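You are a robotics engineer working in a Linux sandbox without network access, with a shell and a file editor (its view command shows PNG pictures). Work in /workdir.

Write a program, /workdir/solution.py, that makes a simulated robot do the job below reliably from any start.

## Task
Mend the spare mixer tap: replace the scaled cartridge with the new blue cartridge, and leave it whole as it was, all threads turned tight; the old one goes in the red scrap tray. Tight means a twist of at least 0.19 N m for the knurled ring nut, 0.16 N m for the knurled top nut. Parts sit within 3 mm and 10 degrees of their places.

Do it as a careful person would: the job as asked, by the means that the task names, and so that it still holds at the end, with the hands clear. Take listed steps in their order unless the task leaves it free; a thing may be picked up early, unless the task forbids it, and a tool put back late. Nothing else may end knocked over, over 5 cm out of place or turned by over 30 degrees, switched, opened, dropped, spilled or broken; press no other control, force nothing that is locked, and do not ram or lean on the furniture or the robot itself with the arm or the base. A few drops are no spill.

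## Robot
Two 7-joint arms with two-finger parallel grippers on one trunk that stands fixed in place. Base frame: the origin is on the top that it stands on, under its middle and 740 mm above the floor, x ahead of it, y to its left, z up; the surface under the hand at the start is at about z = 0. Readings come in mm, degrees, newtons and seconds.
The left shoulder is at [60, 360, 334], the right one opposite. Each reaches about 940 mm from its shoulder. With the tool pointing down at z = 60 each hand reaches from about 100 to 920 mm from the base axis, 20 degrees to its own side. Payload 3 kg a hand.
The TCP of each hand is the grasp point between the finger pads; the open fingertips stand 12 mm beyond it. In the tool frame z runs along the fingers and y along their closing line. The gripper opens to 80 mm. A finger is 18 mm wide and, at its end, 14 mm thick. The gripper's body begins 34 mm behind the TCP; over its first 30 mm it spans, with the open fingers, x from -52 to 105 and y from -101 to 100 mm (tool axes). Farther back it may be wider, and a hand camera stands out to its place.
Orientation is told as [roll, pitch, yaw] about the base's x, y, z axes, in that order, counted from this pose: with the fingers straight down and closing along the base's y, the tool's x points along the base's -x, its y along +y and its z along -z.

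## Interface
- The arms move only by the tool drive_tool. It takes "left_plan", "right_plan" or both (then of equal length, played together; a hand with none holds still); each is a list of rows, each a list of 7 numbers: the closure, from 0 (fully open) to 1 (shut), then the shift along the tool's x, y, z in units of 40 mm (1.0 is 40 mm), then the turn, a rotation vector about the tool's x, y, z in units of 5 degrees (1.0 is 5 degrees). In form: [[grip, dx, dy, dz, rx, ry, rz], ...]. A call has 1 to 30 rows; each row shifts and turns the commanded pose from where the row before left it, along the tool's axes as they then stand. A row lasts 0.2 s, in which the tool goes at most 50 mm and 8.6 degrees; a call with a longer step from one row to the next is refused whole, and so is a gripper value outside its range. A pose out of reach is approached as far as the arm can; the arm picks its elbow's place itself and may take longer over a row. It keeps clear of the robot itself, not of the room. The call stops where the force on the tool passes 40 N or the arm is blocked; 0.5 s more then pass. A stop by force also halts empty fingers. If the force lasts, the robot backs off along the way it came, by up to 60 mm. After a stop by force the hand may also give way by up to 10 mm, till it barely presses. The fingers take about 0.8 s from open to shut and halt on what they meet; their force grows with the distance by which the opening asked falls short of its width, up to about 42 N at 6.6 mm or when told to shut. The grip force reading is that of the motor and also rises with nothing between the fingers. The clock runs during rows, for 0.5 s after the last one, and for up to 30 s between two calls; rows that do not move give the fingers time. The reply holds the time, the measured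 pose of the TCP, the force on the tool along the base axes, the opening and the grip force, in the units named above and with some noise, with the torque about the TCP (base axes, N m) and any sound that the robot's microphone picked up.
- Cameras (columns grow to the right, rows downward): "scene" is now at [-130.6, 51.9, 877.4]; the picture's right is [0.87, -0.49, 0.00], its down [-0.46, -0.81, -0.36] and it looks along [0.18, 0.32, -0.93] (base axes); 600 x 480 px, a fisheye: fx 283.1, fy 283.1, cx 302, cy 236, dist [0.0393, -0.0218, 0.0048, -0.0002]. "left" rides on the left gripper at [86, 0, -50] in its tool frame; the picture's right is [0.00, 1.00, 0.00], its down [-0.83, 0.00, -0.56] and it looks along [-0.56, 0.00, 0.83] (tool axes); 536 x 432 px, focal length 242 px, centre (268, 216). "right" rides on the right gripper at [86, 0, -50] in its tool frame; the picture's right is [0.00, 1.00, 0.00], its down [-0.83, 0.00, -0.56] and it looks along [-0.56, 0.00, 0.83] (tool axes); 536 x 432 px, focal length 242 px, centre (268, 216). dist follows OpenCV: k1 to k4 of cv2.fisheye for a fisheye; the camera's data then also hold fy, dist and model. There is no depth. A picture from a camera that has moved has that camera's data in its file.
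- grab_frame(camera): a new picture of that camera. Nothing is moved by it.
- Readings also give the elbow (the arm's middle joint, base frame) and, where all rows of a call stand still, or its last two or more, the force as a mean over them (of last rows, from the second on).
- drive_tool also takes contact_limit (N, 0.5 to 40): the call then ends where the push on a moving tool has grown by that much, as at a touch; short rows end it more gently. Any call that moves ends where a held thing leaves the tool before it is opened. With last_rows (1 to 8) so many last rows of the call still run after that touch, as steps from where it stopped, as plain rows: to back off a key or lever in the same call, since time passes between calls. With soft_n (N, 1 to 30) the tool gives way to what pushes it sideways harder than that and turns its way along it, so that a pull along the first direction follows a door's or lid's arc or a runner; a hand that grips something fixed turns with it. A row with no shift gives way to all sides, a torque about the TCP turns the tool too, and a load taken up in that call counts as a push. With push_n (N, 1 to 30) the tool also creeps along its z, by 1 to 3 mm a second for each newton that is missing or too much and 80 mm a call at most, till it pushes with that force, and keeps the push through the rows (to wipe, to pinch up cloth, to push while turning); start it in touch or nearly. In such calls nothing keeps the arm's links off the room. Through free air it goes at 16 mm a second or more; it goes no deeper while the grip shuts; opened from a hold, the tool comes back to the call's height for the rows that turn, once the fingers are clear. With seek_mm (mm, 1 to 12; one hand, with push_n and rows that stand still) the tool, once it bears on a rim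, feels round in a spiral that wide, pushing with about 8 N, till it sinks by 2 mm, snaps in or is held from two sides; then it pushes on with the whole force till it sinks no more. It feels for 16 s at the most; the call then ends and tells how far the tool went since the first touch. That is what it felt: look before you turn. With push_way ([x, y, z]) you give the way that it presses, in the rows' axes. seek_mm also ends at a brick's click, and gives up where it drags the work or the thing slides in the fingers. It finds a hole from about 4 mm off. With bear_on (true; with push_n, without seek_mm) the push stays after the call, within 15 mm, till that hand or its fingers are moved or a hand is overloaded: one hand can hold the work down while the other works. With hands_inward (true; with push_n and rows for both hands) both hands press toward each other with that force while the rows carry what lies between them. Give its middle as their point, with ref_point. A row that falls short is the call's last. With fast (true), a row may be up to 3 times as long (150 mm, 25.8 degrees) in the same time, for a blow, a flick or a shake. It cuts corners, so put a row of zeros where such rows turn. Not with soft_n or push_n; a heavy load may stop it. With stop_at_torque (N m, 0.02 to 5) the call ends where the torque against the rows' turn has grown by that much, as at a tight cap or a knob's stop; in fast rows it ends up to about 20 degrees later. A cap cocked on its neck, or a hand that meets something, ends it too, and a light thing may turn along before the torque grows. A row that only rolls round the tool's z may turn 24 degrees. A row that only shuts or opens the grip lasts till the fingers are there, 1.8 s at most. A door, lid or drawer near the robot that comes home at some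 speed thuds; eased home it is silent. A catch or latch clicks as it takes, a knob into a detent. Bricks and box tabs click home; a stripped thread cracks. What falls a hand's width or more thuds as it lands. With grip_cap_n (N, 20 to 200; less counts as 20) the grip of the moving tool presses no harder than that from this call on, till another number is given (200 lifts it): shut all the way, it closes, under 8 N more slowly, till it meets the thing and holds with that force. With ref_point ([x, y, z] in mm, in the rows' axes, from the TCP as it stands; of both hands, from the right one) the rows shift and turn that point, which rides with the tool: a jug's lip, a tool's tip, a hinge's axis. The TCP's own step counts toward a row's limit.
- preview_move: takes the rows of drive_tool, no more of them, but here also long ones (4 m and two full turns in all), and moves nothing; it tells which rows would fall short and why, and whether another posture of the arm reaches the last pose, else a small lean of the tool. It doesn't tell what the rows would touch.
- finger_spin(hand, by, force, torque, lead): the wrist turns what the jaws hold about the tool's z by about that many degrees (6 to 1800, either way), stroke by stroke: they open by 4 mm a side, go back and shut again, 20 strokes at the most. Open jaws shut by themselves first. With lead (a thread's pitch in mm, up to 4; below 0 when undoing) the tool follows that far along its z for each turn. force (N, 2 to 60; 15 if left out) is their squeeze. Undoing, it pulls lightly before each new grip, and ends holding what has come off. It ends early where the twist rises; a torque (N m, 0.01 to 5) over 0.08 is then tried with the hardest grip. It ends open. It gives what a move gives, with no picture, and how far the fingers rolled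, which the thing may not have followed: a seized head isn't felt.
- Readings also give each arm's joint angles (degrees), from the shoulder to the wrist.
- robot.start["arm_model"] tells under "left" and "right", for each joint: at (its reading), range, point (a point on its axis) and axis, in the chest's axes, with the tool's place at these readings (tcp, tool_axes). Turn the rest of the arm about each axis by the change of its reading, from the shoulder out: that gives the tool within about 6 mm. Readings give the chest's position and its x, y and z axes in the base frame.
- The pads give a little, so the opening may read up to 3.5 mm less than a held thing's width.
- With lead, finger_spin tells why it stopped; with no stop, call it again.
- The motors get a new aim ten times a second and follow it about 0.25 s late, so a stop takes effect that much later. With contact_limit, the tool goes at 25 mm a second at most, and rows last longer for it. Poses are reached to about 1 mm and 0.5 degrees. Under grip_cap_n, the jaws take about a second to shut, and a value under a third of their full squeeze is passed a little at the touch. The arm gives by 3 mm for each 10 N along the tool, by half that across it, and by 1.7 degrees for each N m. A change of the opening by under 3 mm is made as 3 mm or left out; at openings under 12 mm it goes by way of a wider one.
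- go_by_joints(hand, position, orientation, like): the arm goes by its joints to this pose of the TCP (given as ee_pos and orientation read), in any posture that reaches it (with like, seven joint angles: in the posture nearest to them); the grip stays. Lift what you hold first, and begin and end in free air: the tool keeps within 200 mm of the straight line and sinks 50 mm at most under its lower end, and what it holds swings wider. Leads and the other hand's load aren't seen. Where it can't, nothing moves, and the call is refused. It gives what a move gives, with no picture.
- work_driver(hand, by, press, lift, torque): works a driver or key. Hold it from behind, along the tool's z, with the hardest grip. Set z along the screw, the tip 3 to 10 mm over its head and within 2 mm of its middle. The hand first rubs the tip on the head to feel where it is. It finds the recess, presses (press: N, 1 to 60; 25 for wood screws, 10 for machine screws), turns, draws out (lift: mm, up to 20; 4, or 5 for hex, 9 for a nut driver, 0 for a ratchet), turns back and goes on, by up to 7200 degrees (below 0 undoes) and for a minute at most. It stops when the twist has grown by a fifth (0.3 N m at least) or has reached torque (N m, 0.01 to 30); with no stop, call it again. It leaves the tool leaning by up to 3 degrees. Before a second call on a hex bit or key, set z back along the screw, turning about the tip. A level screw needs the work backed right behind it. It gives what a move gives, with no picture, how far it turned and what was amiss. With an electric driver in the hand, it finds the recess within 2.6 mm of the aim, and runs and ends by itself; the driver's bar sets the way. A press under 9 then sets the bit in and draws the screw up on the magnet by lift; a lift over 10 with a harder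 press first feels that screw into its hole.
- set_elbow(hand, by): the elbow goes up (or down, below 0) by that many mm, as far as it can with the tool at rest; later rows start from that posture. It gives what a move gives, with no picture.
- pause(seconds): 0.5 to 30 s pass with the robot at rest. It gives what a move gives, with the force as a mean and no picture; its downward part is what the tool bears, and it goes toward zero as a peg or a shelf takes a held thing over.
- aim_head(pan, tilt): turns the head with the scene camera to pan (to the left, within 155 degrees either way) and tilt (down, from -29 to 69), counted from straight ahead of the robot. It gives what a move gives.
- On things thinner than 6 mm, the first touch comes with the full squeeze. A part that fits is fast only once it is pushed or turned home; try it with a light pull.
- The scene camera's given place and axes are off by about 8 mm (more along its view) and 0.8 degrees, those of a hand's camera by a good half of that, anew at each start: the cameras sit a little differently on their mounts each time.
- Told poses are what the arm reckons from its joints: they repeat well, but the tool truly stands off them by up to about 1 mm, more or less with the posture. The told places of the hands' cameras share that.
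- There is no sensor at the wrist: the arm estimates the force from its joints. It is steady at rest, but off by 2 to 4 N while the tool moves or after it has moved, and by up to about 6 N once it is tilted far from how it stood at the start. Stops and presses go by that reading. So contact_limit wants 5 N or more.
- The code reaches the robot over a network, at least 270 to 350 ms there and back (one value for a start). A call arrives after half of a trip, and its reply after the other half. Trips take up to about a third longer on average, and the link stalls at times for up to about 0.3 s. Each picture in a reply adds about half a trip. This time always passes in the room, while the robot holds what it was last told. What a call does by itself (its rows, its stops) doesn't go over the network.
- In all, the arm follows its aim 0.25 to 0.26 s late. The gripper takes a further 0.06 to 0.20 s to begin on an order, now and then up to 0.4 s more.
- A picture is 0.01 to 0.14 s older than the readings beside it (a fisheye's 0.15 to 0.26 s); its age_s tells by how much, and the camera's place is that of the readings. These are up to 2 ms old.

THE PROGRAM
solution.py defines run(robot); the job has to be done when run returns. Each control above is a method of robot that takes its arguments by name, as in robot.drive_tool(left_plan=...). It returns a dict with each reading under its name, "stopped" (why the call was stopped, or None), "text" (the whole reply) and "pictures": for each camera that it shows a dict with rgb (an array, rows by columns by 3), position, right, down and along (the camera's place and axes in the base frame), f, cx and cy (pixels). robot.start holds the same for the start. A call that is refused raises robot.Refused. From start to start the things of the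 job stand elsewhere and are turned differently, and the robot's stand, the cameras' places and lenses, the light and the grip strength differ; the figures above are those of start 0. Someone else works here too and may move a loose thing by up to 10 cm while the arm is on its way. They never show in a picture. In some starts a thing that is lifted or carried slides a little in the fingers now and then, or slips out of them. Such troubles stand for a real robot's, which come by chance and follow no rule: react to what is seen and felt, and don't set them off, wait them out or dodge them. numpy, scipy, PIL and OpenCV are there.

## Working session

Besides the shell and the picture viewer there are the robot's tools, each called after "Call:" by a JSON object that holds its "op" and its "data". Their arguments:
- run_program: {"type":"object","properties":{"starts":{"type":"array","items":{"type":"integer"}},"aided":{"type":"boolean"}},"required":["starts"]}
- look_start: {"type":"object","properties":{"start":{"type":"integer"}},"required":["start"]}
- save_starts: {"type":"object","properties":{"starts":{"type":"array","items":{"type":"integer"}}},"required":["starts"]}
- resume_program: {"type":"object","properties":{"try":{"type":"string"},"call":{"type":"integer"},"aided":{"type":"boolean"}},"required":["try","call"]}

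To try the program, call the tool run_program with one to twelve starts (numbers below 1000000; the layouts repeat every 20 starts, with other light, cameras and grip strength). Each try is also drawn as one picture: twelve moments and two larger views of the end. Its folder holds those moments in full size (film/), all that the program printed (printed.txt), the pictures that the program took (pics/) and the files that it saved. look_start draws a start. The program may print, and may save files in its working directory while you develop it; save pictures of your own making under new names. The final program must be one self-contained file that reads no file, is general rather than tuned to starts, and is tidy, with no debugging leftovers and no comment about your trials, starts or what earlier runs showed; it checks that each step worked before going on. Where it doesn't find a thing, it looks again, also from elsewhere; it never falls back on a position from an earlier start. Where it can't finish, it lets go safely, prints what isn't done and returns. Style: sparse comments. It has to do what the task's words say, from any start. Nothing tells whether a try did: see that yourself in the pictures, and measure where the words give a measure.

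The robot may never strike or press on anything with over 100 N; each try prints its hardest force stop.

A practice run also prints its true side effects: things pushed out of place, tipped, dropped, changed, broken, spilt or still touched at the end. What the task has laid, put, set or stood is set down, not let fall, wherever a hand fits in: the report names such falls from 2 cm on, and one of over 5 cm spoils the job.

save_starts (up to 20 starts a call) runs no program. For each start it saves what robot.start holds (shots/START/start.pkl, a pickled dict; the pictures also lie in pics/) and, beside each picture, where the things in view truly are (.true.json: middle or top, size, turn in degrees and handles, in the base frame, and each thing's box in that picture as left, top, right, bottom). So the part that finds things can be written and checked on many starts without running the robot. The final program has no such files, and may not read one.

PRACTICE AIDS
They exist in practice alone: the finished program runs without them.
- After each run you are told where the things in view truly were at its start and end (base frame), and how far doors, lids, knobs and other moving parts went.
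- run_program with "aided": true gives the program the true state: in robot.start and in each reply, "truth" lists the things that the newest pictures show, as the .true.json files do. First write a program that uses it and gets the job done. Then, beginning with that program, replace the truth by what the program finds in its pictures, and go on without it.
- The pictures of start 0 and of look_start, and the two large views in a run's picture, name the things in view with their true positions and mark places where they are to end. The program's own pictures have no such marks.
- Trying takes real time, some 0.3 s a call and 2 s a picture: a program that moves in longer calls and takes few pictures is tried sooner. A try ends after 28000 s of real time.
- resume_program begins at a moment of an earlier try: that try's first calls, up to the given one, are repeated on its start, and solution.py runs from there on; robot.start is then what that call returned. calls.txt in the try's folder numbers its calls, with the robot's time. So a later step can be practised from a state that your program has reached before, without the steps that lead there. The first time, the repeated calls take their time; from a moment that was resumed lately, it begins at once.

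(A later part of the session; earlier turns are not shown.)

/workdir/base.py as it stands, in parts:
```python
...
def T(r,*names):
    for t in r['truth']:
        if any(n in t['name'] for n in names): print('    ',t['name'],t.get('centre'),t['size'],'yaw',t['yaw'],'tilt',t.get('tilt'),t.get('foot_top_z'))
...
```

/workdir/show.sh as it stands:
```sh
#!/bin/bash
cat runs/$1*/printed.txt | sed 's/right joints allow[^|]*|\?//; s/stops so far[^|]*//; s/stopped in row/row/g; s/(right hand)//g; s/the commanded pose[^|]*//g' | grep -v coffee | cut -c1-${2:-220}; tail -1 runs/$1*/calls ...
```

```bash
cd /workdir; ./show.sh 014 170 | head -42
```

```text
probe (2, 0) 90 from [283.1  45.3 150. ] t=133.3/173 [283.2  45.6 141.6] [-0.3, 0.1, 89.9] F [ 0.1 -0.1 -0.6] T [-0.1   0.01  0.  ] w 37.4 g 27.1 q [52, 6, 9, 145, -2, 30
probe (1, 0) 90 from [283.8  44.7 149.6] t=138.2/179 [283.1  44.9 128.8] [0.3, -0.3, 90.0] F [-0.3 -0.7  1.9] T [0.02 0.04 0.05] w 37.4 g 26.6 q [52, 7, 9, 145, -2, 28, -
probe (0, 1.2) 90 from [282.3  46.5 149.9] t=143.5/185 [282.4  45.2 128.7] [-0.4, 0.1, 90.0] F [ 0.2 -1.4  1.6] T [-0.02  0.09  0.11] w 37.4 g 27.0 q [52, 7, 9, 145, -3, 
probe (0, -1.2) 90 from [281.8  45.2 150.5] t=149.1/191 [282.   45.3 128.7] [0.1, 0.1, 89.9] F [-0.5 -0.4  0.7] T [ 0.08 -0.08  0.02] w 37.4 g 26.5 q [51, 7, 10, 145, -3,
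probe (0, 0) 84 from [281.7  44.5 149.9] t=154.6/198 [281.7  44.8 128.6] [0.2, -0.2, 84.3] F [0.7 0.1 0.7] T [-0.07  0.1  -0.04] w 37.4 g 27.1 q [51, 7, 10, 145, -2, 28, 
probe (0, 0) 87 from [282.6  44.9 150.6] t=160.1/203 [282.4  45.1 128.8] [-0.1, 0.1, 86.7] F [-0.1 -0.8  0.7] T [-0.03  0.07  0.09] w 37.4 g 27.4 q [51, 7, 10, 145, -3, 2
in t=165.4/210 [281.7  44.7 128.7] [-0.1, 0.2, 90.1] F [-0.6 -2.2  0.5] T [ 0.12 -0.05  0.06] w 37.4 g 27.4 q [50, 7, 11, 145, -3, 28, -26] row 13 : the force on the tool
     loose chrome lever [281.0, 84.0, 123.0] [117.0, 38.0, 16.0] yaw -90.0 tilt 5 [110.0, 136.0]
     scaled cartridge [281.0, 45.0, 107.0] [35.0, 38.0, 72.0] yaw -90.0 tilt 0 [71.0, 143.0]
roll 3 cmd-meas -0.1 0.04 87.2
roll 3 cmd-meas -0.0 0.07 84.1
roll 3 cmd-meas -0.2 0.05 81.3
roll 3 cmd-meas -0.4 0.07 78.5
roll -12 cmd-meas -0.0 0.03 90.10000000000001
roll -3 cmd-meas -0.2 -0.01 93.3
roll -3 cmd-meas 0.0 0.04 96.10000000000001
roll -3 cmd-meas 0.0 -0.02 99.09999999999998
roll -3 cmd-meas -0.1 -0.15 102.19999999999999
roll 12 cmd-meas -0.1 -0.06 90.2
     loose chrome lever [281.0, 85.0, 123.0] [117.0, 38.0, 16.0] yaw -89.0 tilt 4 [111.0, 135.0]
     scaled cartridge [280.0, 45.0, 107.0] [35.0, 38.0, 72.0] yaw -88.0 tilt 0 [71.0, 143.0]
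at top nut t=192.3/238 [180.2 -59.9  13.7] [0.0, 0.1, 0.0] F [-0.2  0.3  0.6] T [-0.15 -0.01 -0.01] w 40.3 g 0.0 q [63, 19, -4, 163, -37, -2, 96]  
held t=194.0/240 [180.3 -60.   13.6] [0.0, 0.0, -0.1] F [-0.3  0.1  0.5] T [-0.15  0.   -0.02] w 22.9 g 40.0 q [63, 19, -4, 163, -37, -2, 96]  
     knurled top nut [181.0, -60.0, 193.0] [24.0, 24.0, 15.0] yaw -98.0 tilt 0 [185.0, 201.0]
probe (3, 0) from [285.3  44.8 162.7] t=207.2/258 [285.6  45.  156.8] [0.0, 0.1, -130.1] F [-0.4  0.6  0.5] T [-0.17 -0.02 -0.19] w 22.9 g 40.2 q [38, 4, 23, 144, -3, 32,
probe (2, 0) from [283.9  44.2 163.5] t=210.4/262 [284.   44.7 156.9] [0.0, 0.1, -130.1] F [-0.3  0.9  2.3] T [-0.29 -0.04 -0.2 ] w 22.9 g 40.3 q [38, 4, 23, 145, -3, 32,
probe (1, 0) from [282.9  44.9 162.9] t=214.0/266 [282.4  45.1 151. ] [0.0, 0.1, -130.0] F [0.3 1.2 1.9] T [-0.28  0.07 -0.08] w 22.9 g 40.1 q [38, 4, 23, 145, -3, 31, -1
probe (0, 0) from [282.6  44.8 163.3] t=217.8/272 [282.1  44.9 151.7] [0.0, 0.1, -130.1] F [0.8 0.3 1.9] T [-0.15  0.04 -0.04] w 22.6 g 39.7 q [38, 4, 23, 145, -3, 31, -1
     loose chrome lever [280.0, 85.0, 123.0] [117.0, 38.0, 16.0] yaw -88.0 tilt 4 [110.0, 135.0]
     knurled top nut [282.0, 45.0, 145.0] [24.0, 24.0, 15.0] yaw 134.0 tilt 0 [137.0, 152.0]
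do t=221.7/279 [281.8  45.2 150.9] [-0.1, -0.1, -33.5] F [-3.6  0.4  2.2] T [-0.15 -0.06 -0.02] w 22.6 g 39.8 q [48, 4, 13, 145, -2, 31, 96]  
     loose chrome lever [280.0, 85.0, 123.0] [117.0, 38.0, 16.0] yaw -88.0 tilt 4 [110.0, 135.0]
     knurled top nut [282.0, 45.0, 144.0] [24.0, 24.0, 15.0] yaw -130.0 tilt 0 [136.0, 151.0]
grip t=229.8/289 [281.9  45.2 151.1] [-0.1, -0.1, -122.5] F [-0.7  0.5 -0.6] T [-0.13  0.   -0.04] w 22.9 g 39.9 q [31, 5, 30, 145, -4, 31, -173]  
do t=233.1/294 [282.   45.  150.4] [0.0, 0.1, -26.7] F [-0.9 -0.3  5. ] T [-0.07  0.01  0.04] w 22.9 g 40.0 q [44, 4, 17, 145, -2, 31, 90]  
     loose chrome lever [280.0, 85.0, 123.0] [117.0, 38.0, 16.0] yaw -88.0 tilt 4 [110.0, 135.0]
     knurled top nut [282.0, 45.0, 143.0] [24.0, 24.0, 15.0] yaw -34.0 tilt 0 [135.0, 151.0]
grip t=241.0/303 [282.2  45.2 149.4] [-0.2, -0.1, -122.2] F [-1.5  0.7  0.5] T [ 0.01  0.09 -0.04] w 22.6 g 39.8 q [26, 5, 35, 145, -5, 31, -173]  
do t=244.2/312 [282.   45.1 148.7] [-0.1, 0.0, -26.3] F [-2.8 -1.4  2.1] T [-0.02  0.1  -0.07] w 22.6 g 40.1 q [42, 5, 19, 145, -3, 31, 90]  
     loose chrome lever [280.0, 85.0, 123.0] [117.0, 38.0, 16.0] yaw -88.0 tilt 4 [111.0, 135.0]
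     knurled top nut [282.0, 45.0, 142.0] [24.0, 24.0, 15.0] yaw 62.0 tilt 0 [135.0, 150.0]
grip t=251.9/322 [281.9  45.  148. ] [0.0, 0.0, -121.9] F [-0.8  0.9  0.3] T [ 0.02 -0.09 -0.01] w 22.6 g 40.0 q [22, 6, 38, 145, -7, 31, -172]  
```

```bash
cd /workdir
cat > ba.py <<'E'
import numpy as np, cv2, json, glob, sys, pickle
from scipy.spatial.transform import Rotation as Rot
from scipy.optimize import least_squares
def load(f):
    j=json.load(open(f[:-4]+'.json')); 
    R=np.array([j['right'],j['down'],j['along']]).T; u,_,vt=np.linalg.svd(R)
    return dict(name=f,img=cv2.imread(f),C=np.array(j['position']),R=u@vt,f=j['f'],cx=j['cx'],cy=j['cy'])
def rays(v,uv,c):
    R=v['R']@Rot.from_rotvec(np.radians(c[3:6])).as_matrix(); C=v['C']+v['R']@c[:3]
    f=v['f']*(1+c[6]/100)
    x=np.c_[(uv[:,0]-v['cx']-c[7])/f,(uv[:,1]-v['cy']-c[8])/f]
    x=x*(1+c[9]/100*(x**2).sum(1,keepdims=True))
    d=np.c_[x,np.ones(len(uv))]@R.T
    return C,d/np.linalg.norm(d,axis=1,keepdims=True)
def res(a,b,ua,ub,c):
    Ca,da=rays(a,ua,c);Cb,db=rays(b,ub,c)
    n=np.cross(da,db); nn=np.linalg.norm(n,axis=1)+1e-9
    ta=(np.cross(Cb-Ca,db)*n).sum(1)/nn**2; tb=(np.cross(Cb-Ca,da)*n).sum(1)/nn**2
    return ((Cb-Ca)@n.T)/nn/np.hypot(ta,tb)*241,Ca+da*ta[:,None],ta,tb
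def ba(files,free=10):
    V=[load(f) for f in files]; s=cv2.SIFT_create(contrastThreshold=0.02,enable_precise_upscale=True)
    for v in V:
        k,d=s.detectAndCompute(cv2.cvtColor(v['img'],cv2.COLOR_BGR2GRAY),None); v['k']=np.array([p.pt for p in k]); v['d']=d
    M=[]; bf=cv2.BFMatcher(); c=np.zeros(10)
    for i in range(len(V)):
        for j in range(i):
            if np.linalg.norm(V[i]['C']-V[j]['C'])<30: continue
            m=[x[0] for x in bf.knnMatch(V[i]['d'],V[j]['d'],2) if x[0].distance<0.72*x[1].distance]
            if len(m)<5: continue
            ua=V[i]['k'][[x.queryIdx for x in m]];ub=V[j]['k'][[x.trainIdx for x in m]]
            r,P,ta,tb=res(V[i],V[j],ua,ub,c)
            ok=(abs(r)<10)&(ta>60)&(tb>60)&(P[:,2]>-15)&(P[:,2]<300)&(np.linalg.norm(ua-ub,axis=1)>3)
            if ok.sum()>4: M.append((i,j,ua[ok],ub[ok]))
    sig=np.array([5,5,5,.5,.5,.5,2,2,2,2.]);sig[free:]=1e-3
    F=lambda c:np.concatenate([res(V[i],V[j],a,b,c)[0] for i,j,a,b in M]+[c/sig*0.3])
    for sc in (2,0.7,0.3):
        o=least_squares(F,c,loss='cauchy',f_scale=sc); c=o.x
    r=F(c); print(len(M),len(r),'med',np.median(abs(r)).round(3),'c',c.round(2),'sd',(np.sqrt(np.diag(np.linalg.inv(o.jac.T@o.jac)))*0.3).round(2))
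    return c
if __name__=='__main__':
    fs=[f for r in ('005','007','008','009') for f in sorted(glob.glob(f'runs/{r}*/pics/*_right.png'))]
    ba(fs,10); ba(fs,9); ba(fs,6)
    fs=sorted(glob.glob('runs/003*/pics/*_left.png')); ba(fs,10); ba(fs,9); ba(fs,6)
E
time python3 ba.py
```

```text
423 7184 med 0.257 c [ 0.85  2.67 -0.75  0.46  0.21  0.14  0.28 -0.56 -0.05 -0.06] sd [0.08 1.69 2.48 0.03 0.02 0.01 0.07 0.1  0.19 0.04]
423 7184 med 0.257 c [ 0.85  2.76 -0.75  0.46  0.2   0.15  0.24 -0.59 -0.09 -0.  ] sd [0.08 1.7  2.48 0.03 0.02 0.01 0.06 0.1  0.19 0.  ]
423 7184 med 0.257 c [ 1.1   2.45  0.34  0.47  0.25  0.14  0.   -0.   -0.   -0.  ] sd [0.06 1.67 2.44 0.01 0.01 0.01 0.   0.   0.   0.  ]
66 4244 med 0.188 c [ 2.13 -0.99  1.86  0.35 -0.11  0.23  0.47 -2.04 -1.78 -0.  ] sd [0.13 0.33 0.23 0.02 0.02 0.01 0.1  0.14 0.2  0.04]
66 4244 med 0.188 c [ 2.13 -0.99  1.86  0.35 -0.11  0.23  0.47 -2.04 -1.78 -0.  ] sd [0.13 0.33 0.23 0.02 0.02 0.01 0.1  0.14 0.2  0.  ]
66 4244 med 0.213 c [ 2.88  1.33  2.46  0.29  0.07  0.22  0.   -0.   -0.   -0.  ] sd [0.1  0.19 0.12 0.02 0.01 0.01 0.   0.   0.   0.  ]
real	0m47.412s
user	1m3.520s
sys	0m0.856s
```

```bash
cd /workdir; python3 - <<'E'
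import cv2,numpy as np
def z(f,x,y,w,h,s=5): return cv2.resize(cv2.imread(f)[y:y+h,x:x+w],None,fx=s,fy=s,interpolation=cv2.INTER_CUBIC)
P='runs/007_start1/pics/'
a=z('runs/005_start1/pics/029_right.png',100,285,90,90);b=z('runs/005_start1/pics/029_right.png',350,285,90,90)
c=z(P+'078_right.png',160,285,90,90);d=z(P+'078_right.png',300,285,90,90)
e=z(P+'078_right.png',235,195,60,60,7.5);f=z(P+'121_right.png',225,135,90,90);g=z(P+'121_right.png',290,60,180,180,2.5);h=z(P+'101_right.png',190,145,150,150,3)
cv2.imwrite('v/m.png',np.vstack([np.hstack([a,b,c,d]),np.hstack([e,f,g,h])]))
E
```

```text
(no output)
```

View /workdir/v/m.png

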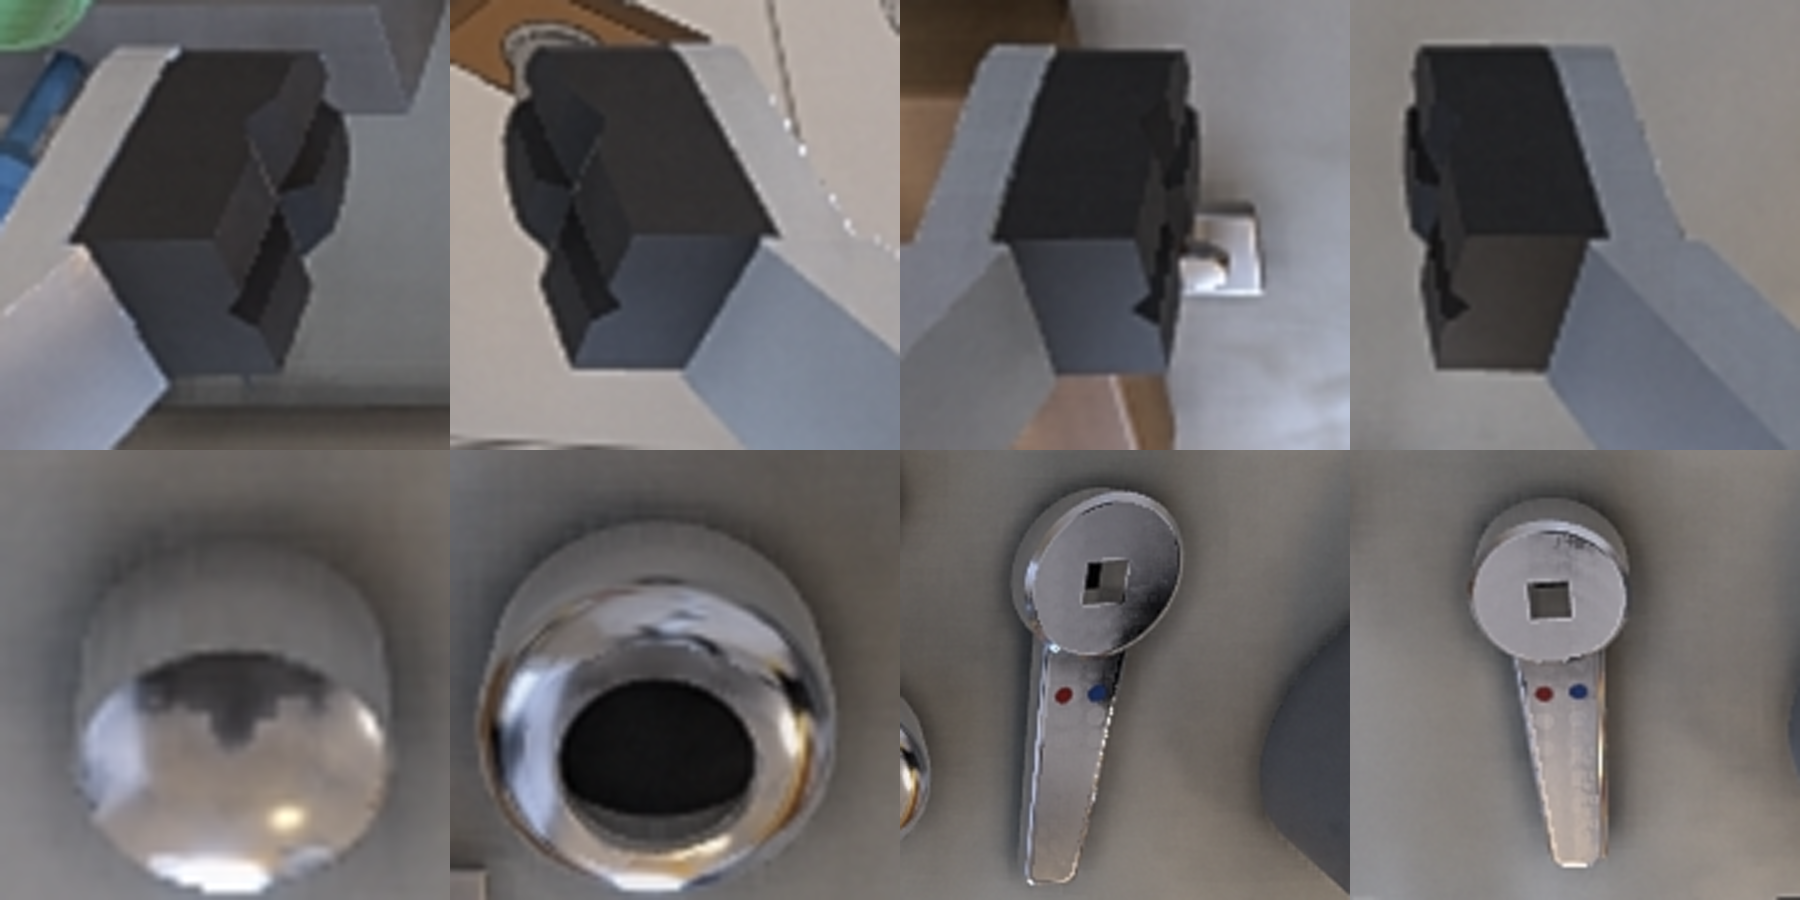

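```bash
cd /workdir && ls && cat base.py
```

```text
ba.py
base.py
e1.py
e2.py
e3.py
e4.py
e5.py
e6.py
e7.py
e8.py
e9.py
mont.py
pics
runs
shots
show.sh
solution.py
start0
tab.py
v
import numpy as np, cv2, pickle, time
from scipy.spatial.transform import Rotation as Rot

R0 = np.diag([-1.0, 1.0, -1.0])
def rpy(o): return Rot.from_euler('xyz', o, degrees=True).as_matrix() @ R0
def down(yaw=0, pitch=0, roll=0): return rpy([roll, pitch, yaw])
T0=time.time()
def extra(r):
    return ' | '.join(l for l in r['text'].split('\n') if not l.startswith(('left_','right_','chest','head','clock')))
class Arm:
    def __init__(s, robot, side):
        s.robot, s.side = robot, side
        s.take(robot.start); s.sync()
        s.grip = 1.0 if s.r[side+'_grasp_force']>3 else float(np.clip(1-s.w/80,0,1))
    def sync(s):
        s.cp, s.cR = s.p.copy(), s.R.copy()
    def take(s, r):
        s.r = r
        s.p = np.array(r[s.side + '_ee_pos'], float)
        s.R = rpy(r[s.side + '_orientation'])
        s.f = np.array(r[s.side + '_wrist_force'], float)
        s.t = np.array(r[s.side + '_torque'], float)
        s.w = r[s.side + '_opening']
        s.q = r[s.side + '_joint angles']
        return r
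    def log(s, tag='', x=False):
        r=s.r
        print(tag, 't=%.1f/%.0f'%(r['clock'],time.time()-T0), s.p, r[s.side+'_orientation'], 'F', s.f, 'T', s.t, 'w', s.w, 'g', r[s.side+'_grasp_force'], 'q', [round(v) for v in s.q], r['stopped'] or '', extra(r) if x else '')
    def rows(s, p, R, step=40, turn=8):
        dv = Rot.from_matrix(s.cR.T @ R).as_rotvec()
        n = max(1, int(np.ceil(max(np.linalg.norm(p - s.cp) / step, np.degrees(np.linalg.norm(dv)) / turn))))
        out = []
        for i in range(n):
            Ri = s.cR @ Rot.from_rotvec(dv * i / n).as_matrix()
            out.append([s.grip, *(Ri.T @ (p - s.cp) / n / 40), *(np.degrees(dv) / n / 5)])
        return [[float(v) for v in r] for r in out]
    def drive(s, rows, **kw):
        r=s.take(s.robot.drive_tool(**{s.side + '_plan': rows}, **kw))
        for w in rows:
            s.cp=s.cp+s.cR@np.array(w[1:4])*40; s.cR=s.cR@Rot.from_rotvec(np.radians(w[4:])*5).as_matrix()
        if r['stopped'] or 'push_n' in kw or 'soft_n' in kw or np.linalg.norm(s.cp-s.p)>6: s.sync()
        return r
    def move(s, p, R=None, step=40, turn=8, **kw):
        p = np.array(p, float); R = s.cR if R is None else R
        rows = s.rows(p, R, step, turn)
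        for i in range(0, len(rows), 30):
            r = s.drive(rows[i:i + 30], **kw)
            if r['stopped']: break
        return r
    def roll(s, deg, dz=0, rate=23, **kw):
        n=int(np.ceil(abs(deg)/rate))
        return s.drive([[s.grip,0,0,dz/n/40,0,0,deg/n/5]]*n, **kw)
    def jaws(s, w, **kw):
        s.grip = float(np.clip(1 - w / 80, 0, 1))
        return s.drive([[s.grip, 0, 0, 0, 0, 0, 0]], **kw)
    def spin(s, **kw):
        r=s.take(s.robot.finger_spin(hand=s.side, **kw)); s.sync()
        s.grip = 1.0 if r[s.side+'_grasp_force']>3 else float(np.clip(1-s.w/80,0,1))
        s.log('spin',True); return r
    def pic(s,*names):
        r=s.robot.grab_frame(camera=s.side)
        if names: T(r,*names)
        return r
def T(r,*names):
    for t in r['truth']:
        if any(n in t['name'] for n in names): print('    ',t['name'],t.get('centre'),t['size'],'yaw',t['yaw'],'tilt',t.get('tilt'),t.get('foot_top_z'))
def truth(r, name):
    for t in r['truth']:
        if name in t['name']: return t
def natural(A,p,yaw):
    az=np.degrees(np.arctan2(p[1]+360,p[0]-60))
    r=A.take(A.robot.go_by_joints(hand='right',position=list(map(float,p)),orientation=[0,0,yaw],like=[az,-5,0,140,0,40,az-yaw])); A.sync()
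def turn(A,yaw):
    cur=np.degrees(np.arctan2(-A.cR[1,0],-A.cR[0,0]))
    d=(cur-yaw+180)%360-180
    if A.q[6]+d>112: d-=360
    if A.q[6]+d<-202: d+=360
    if abs(d)>0.5: A.roll(d)
    A.move(A.cp,down(yaw))
def fetch(A,xy,yaw,z,w,name,cap=30):
    A.move([A.cp[0],A.cp[1],200]); A.move([xy[0],xy[1],200]); turn(A,yaw); natural(A,[xy[0],xy[1],200],yaw); A.jaws(w+16)
    A.move([xy[0],xy[1],z+30],down(yaw)); A.move([xy[0],xy[1],z],step=10); A.log('at '+name,True)
    A.jaws(0,grip_cap_n=cap); A.log('held'); A.move([xy[0],xy[1],200]); A.pic(name)
def probe(A,xy,z0,z1,offs,name):
    for o in offs:
        A.move([xy[0]+o[0],xy[1]+o[1],z0],step=10); p=A.p.copy()
        A.move([xy[0]+o[0],xy[1]+o[1],z1],step=2,contact_limit=7); A.log('probe %s from %s'%(o,p))
```

```bash
cd /workdir && cat e9.py && cat e8.py && cat ba.py && cat mont.py show.sh && ls runs shots/1 shots/1/pics
```

```text
def yawof(R): return np.degrees(np.arctan2(-R[1,0],-R[0,0]))
def run(robot):
    A = Arm(robot,'right')
    A.move([282,45,170],down(90)); natural(A,[282,45,170],90)
    for o,yaw in (((2,0),90),((1,0),90),((0,1.2),90),((0,-1.2),90),((0,0),84),((0,0),87)):
        A.move([282+o[0],45+o[1],150],down(yaw),step=5); p=A.p.copy()
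        A.move([282+o[0],45+o[1],124],step=2,contact_limit=7); A.log('probe %s %d from %s'%(o,yaw,p))
    A.move([282,45,150],down(90),step=5); A.move([282,45,124],step=2,contact_limit=7); A.log('in'); A.pic('lever','scaled')
    for d in (3,3,3,3,-12,-3,-3,-3,-3,12):
        A.roll(d); print('roll',d, 'cmd-meas %.1f'%(yawof(A.cR)-yawof(A.R)), A.t[2], yawof(A.R))
    A.jaws(54); A.move([282,45,170]); A.pic('lever','scaled')
    fetch(A,(180,-60),0,14.5,24,'top nut',cap=200)
    A.move([282,45,200]); turn(A,-130); A.move([282,45,170])
    probe(A,(282,45),163,148,[(3,0),(2,0),(1,0),(0,0)],'top'); A.pic('top nut','lever')
    for k in range(6):
        if k: A.jaws(34); A.move([282,45,max(148,A.cp[2])],down(yawof(A.cR))); A.roll(-175-A.q[6]); A.jaws(0); A.log('grip')
        A.roll(264,dz=0.75+(k==0),rate=22); A.log('do',True); A.pic('top nut','lever')
    A.jaws(34); A.roll(-100-A.q[6]); A.jaws(0)
    for k in range(14):
        A.roll(3); print(k, 'cmd-meas %.1f'%(yawof(A.cR)-yawof(A.R)), A.t[2], A.w, 'crack' in A.r['text'])
    A.pic('top nut','lever')
def yawof(R): return np.degrees(np.arctan2(-R[1,0],-R[0,0]))
def run(robot):
    A = Arm(robot,'right')
    A.jaws(56); A.roll(-45-A.q[6]); A.jaws(0,grip_cap_n=200); A.log('grip')
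    for k in range(12):
        A.roll(-0.6 if k<8 else -3); print(k, 'cmd-meas %.1f'%(yawof(A.cR)-yawof(A.R)), A.t[2], A.w)
    A.pic('knurled ring','blue')
    A.jaws(56)
    A.spin(by=120,force=20,torque=0.3,lead=1.5); A.pic('knurled ring','blue')
    A.spin(by=120,force=20,torque=0.6,lead=1.5); A.pic('knurled ring','blue')
    A.jaws(0,grip_cap_n=200)
    for k in range(12):
        A.roll(1.5); print(k, 'cmd-meas %.1f'%(yawof(A.cR)-yawof(A.R)), A.t[2], A.w, 'crack' in A.r['text'])
    A.pic('knurled ring','blue')
import numpy as np, cv2, json, glob, sys, pickle
from scipy.spatial.transform import Rotation as Rot
from scipy.optimize import least_squares
def load(f):
    j=json.load(open(f[:-4]+'.json')); 
    R=np.array([j['right'],j['down'],j['along']]).T; u,_,vt=np.linalg.svd(R)
    return dict(name=f,img=cv2.imread(f),C=np.array(j['position']),R=u@vt,f=j['f'],cx=j['cx'],cy=j['cy'])
def rays(v,uv,c):
    R=v['R']@Rot.from_rotvec(np.radians(c[3:6])).as_matrix(); C=v['C']+v['R']@c[:3]
    f=v['f']*(1+c[6]/100)
    x=np.c_[(uv[:,0]-v['cx']-c[7])/f,(uv[:,1]-v['cy']-c[8])/f]
    x=x*(1+c[9]/100*(x**2).sum(1,keepdims=True))
    d=np.c_[x,np.ones(len(uv))]@R.T
    return C,d/np.linalg.norm(d,axis=1,keepdims=True)
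def res(a,b,ua,ub,c):
    Ca,da=rays(a,ua,c);Cb,db=rays(b,ub,c)
    n=np.cross(da,db); nn=np.linalg.norm(n,axis=1)+1e-9
    ta=(np.cross(Cb-Ca,db)*n).sum(1)/nn**2; tb=(np.cross(Cb-Ca,da)*n).sum(1)/nn**2
    return ((Cb-Ca)@n.T)/nn/np.hypot(ta,tb)*241,Ca+da*ta[:,None],ta,tb
def ba(files,free=10):
    V=[load(f) for f in files]; s=cv2.SIFT_create(contrastThreshold=0.02,enable_precise_upscale=True)
    for v in V:
        k,d=s.detectAndCompute(cv2.cvtColor(v['img'],cv2.COLOR_BGR2GRAY),None); v['k']=np.array([p.pt for p in k]); v['d']=d
    M=[]; bf=cv2.BFMatcher(); c=np.zeros(10)
    for i in range(len(V)):
        for j in range(i):
            if np.linalg.norm(V[i]['C']-V[j]['C'])<30: continue
            m=[x[0] for x in bf.knnMatch(V[i]['d'],V[j]['d'],2) if x[0].distance<0.72*x[1].distance]
            if len(m)<5: continue
            ua=V[i]['k'][[x.queryIdx for x in m]];ub=V[j]['k'][[x.trainIdx for x in m]]
            r,P,ta,tb=res(V[i],V[j],ua,ub,c)
            ok=(abs(r)<10)&(ta>60)&(tb>60)&(P[:,2]>-15)&(P[:,2]<300)&(np.linalg.norm(ua-ub,axis=1)>3)
            if ok.sum()>4: M.append((i,j,ua[ok],ub[ok]))
    sig=np.array([5,5,5,.5,.5,.5,2,2,2,2.]);sig[free:]=1e-3
    F=lambda c:np.concatenate([res(V[i],V[j],a,b,c)[0] for i,j,a,b in M]+[c/sig*0.3])
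    for sc in (2,0.7,0.3):
        o=least_squares(F,c,loss='cauchy',f_scale=sc); c=o.x
    r=F(c); print(len(M),len(r),'med',np.median(abs(r)).round(3),'c',c.round(2),'sd',(np.sqrt(np.diag(np.linalg.inv(o.jac.T@o.jac)))*0.3).round(2))
    return c
if __name__=='__main__':
    fs=[f for r in ('005','007','008','009') for f in sorted(glob.glob(f'runs/{r}*/pics/*_right.png'))]
    ba(fs,10); ba(fs,9); ba(fs,6)
    fs=sorted(glob.glob('runs/003*/pics/*_left.png')); ba(fs,10); ba(fs,9); ba(fs,6)
import sys,cv2,numpy as np
out=sys.argv[1]; cols=int(sys.argv[2]); sc=float(sys.argv[3]); fs=sys.argv[4:]
ims=[cv2.imread(f) for f in fs]
ims=[cv2.resize(i,None,fx=sc,fy=sc,interpolation=cv2.INTER_AREA if sc<1 else cv2.INTER_CUBIC) for i in ims]
h=max(i.shape[0] for i in ims);w=max(i.shape[1] for i in ims)
rows=(len(ims)+cols-1)//cols
M=np.zeros((rows*h,cols*w,3),np.uint8)
for k,i in enumerate(ims):
    M[k//cols*h:k//cols*h+i.shape[0],k%cols*w:k%cols*w+i.shape[1]]=i
    cv2.putText(M,fs[k].split('/')[-1][:-4] if 'shots' not in fs[k] else fs[k].split('/')[1],(k%cols*w+3,k//cols*h+14),0,0.45,(0,255,0),1)
cv2.imwrite(out,M)
#!/bin/bash
cat runs/$1*/printed.txt | sed 's/right joints allow[^|]*|\?//; s/stops so far[^|]*//; s/stopped in row/row/g; s/(right hand)//g; s/the commanded pose[^|]*//g' | grep -v coffee | cut -c1-${2:-220}; tail -1 runs/$1*/calls.txt
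runs:
002_start1
003_start1
004_start13
004_start2
005_start1
006_start1
007_start1
008_start1
009_start1
010_start1
011_start1
012_start1
013_start1
014_start1

shots/1:
pics
start.pkl

shots/1/pics:
000_left.json
000_left.png
000_left.true.json
000_right.json
000_right.png
000_right.true.json
000_scene.json
000_scene.png
000_scene.true.json
```

```bash
cd /workdir && python3 mont.py v/a.png 3 1 shots/{0,1,2,3,7,8}/pics/000_scene.png && ls runs/014_start1/pics runs/009_start1/pics runs/005_start1/pics runs/003_start1/pics | head -150; cat shots/1/pics/000_scene.true.json | head -c 3500
```

```text
runs/003_start1/pics:
000_left.json
000_left.png
000_right.json
000_right.png
000_scene.json
000_scene.png
003_left.json
003_left.png
006_left.json
006_left.png
008_left.json
008_left.png
010_left.json
010_left.png
013_left.json
013_left.png
015_left.json
015_left.png
019_left.json
019_left.png
021_left.json
021_left.png
024_left.json
024_left.png
027_left.json
027_left.png
031_left.json
031_left.png
033_left.json
033_left.png

runs/005_start1/pics:
000_left.json
000_left.png
000_right.json
000_right.png
000_scene.json
000_scene.png
029_right.json
029_right.png
032_right.json
032_right.png
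036_right.json
036_right.png
039_right.json
039_right.png

runs/009_start1/pics:
213_right.json
213_right.png
220_right.json
220_right.png
232_right.json
232_right.png
237_right.json
237_right.png
249_right.json
249_right.png
252_right.json
252_right.png
255_right.json
255_right.png
266_right.json
266_right.png
273_right.json
273_right.png
283_right.json
283_right.png

runs/014_start1/pics:
091_right.json
091_right.png
112_right.json
112_right.png
127_right.json
127_right.png
139_right.json
139_right.png
154_right.json
154_right.png
156_right.json
156_right.png
163_right.json
163_right.png
170_right.json
170_right.png
177_right.json
177_right.png
183_right.json
183_right.png
190_right.json
190_right.png
210_right.json
210_right.png
{"time_s": 0.0, "things": [{"name": "blue cartridge", "centre": [155.0, 164.0, 36.0], "size": [35.0, 38.0, 72.0], "yaw": 70.0, "tilt": 0, "foot_top_z": [0.0, 72.0], "box": [265, 305, 277, 318]}, {"name": "loose chrome lever", "centre": [282.0, 85.0, 125.0], "size": [117.0, 38.0, 16.0], "yaw": -90.0, "tilt": 0, "foot_top_z": [117.0, 133.0], "box": [284, 260, 324, 275]}, {"name": "chrome dome", "centre": [282.0, 45.0, 103.0], "size": [51.0, 51.0, 27.0], "yaw": -90.0, "tilt": 0, "foot_top_z": [89.0, 116.0], "box": [308, 268, 325, 282]}, {"name": "knurled top nut", "centre": [282.0, 45.0, 141.0], "size": [24.0, 24.0, 15.0], "yaw": -90.0, "tilt": 0, "foot_top_z": [133.0, 148.0], "box": [313, 261, 321, 270]}, {"name": "mend scrap", "top": [282.0, 285.0, 4.0], "size": [109.0, 89.0], "yaw": -90.0}, {"name": "vent tube", "centre": [462.0, -93.0, 51.0], "size": [34.0, 34.0, 93.0], "yaw": 90.0, "tilt": 0, "foot_top_z": [4.0, 97.0], "box": [360, 230, 370, 241]}, {"name": "tap leaflet", "centre": [529.0, 230.0, 133.0], "size": [420.0, 193.0, 265.0], "yaw":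 -97.0, "tilt": 0, "foot_top_z": [0.0, 265.0], "box": [221, 150, 344, 252]}, {"name": "vent tube", "centre": [462.0, -155.0, 51.0], "size": [34.0, 34.0, 93.0], "yaw": 90.0, "tilt": 0, "foot_top_z": [4.0, 97.0], "box": [378, 232, 388, 243]}, {"name": "vent tube", "centre": [462.0, -217.0, 51.0], "size": [34.0, 34.0, 93.0], "yaw": 90.0, "tilt": 0, "foot_top_z": [4.0, 97.0], "box": [396, 236, 405, 247]}, {"name": "vent stand", "centre": [462.0, -155.0, 23.0], "size": [170.0, 45.0, 45.0], "yaw": -90.0, "tilt": 0, "foot_top_z": [0.0, 45.0], "box": [355, 233, 403, 259]}, {"name": "green baby bottle", "centre": [357.0, -100.0, 55.0], "size": [50.0, 50.0, 110.0], "yaw": -70.0, "tilt": 0, "foot_top_z": [0.0, 110.0], "box": [353, 252, 372, 279]}, {"name": "red scrap tray", "centre": [282.0, 285.0, 13.0], "size": [115.0, 95.0, 25.0], "yaw": -90.0, "tilt": 0, "foot_top_z": [0.0, 25.0], "box": [227, 253, 267, 285]}, {"name": "yellow baby bottle", "centre": [357.0, -183.0, 55.0], "size": [50.0, 50.0, 110.0], "yaw": -50.0, "tilt": 0, "foot_top_z": [0.0, 110.0], "box": [376, 257, 397, 283]}]}
```

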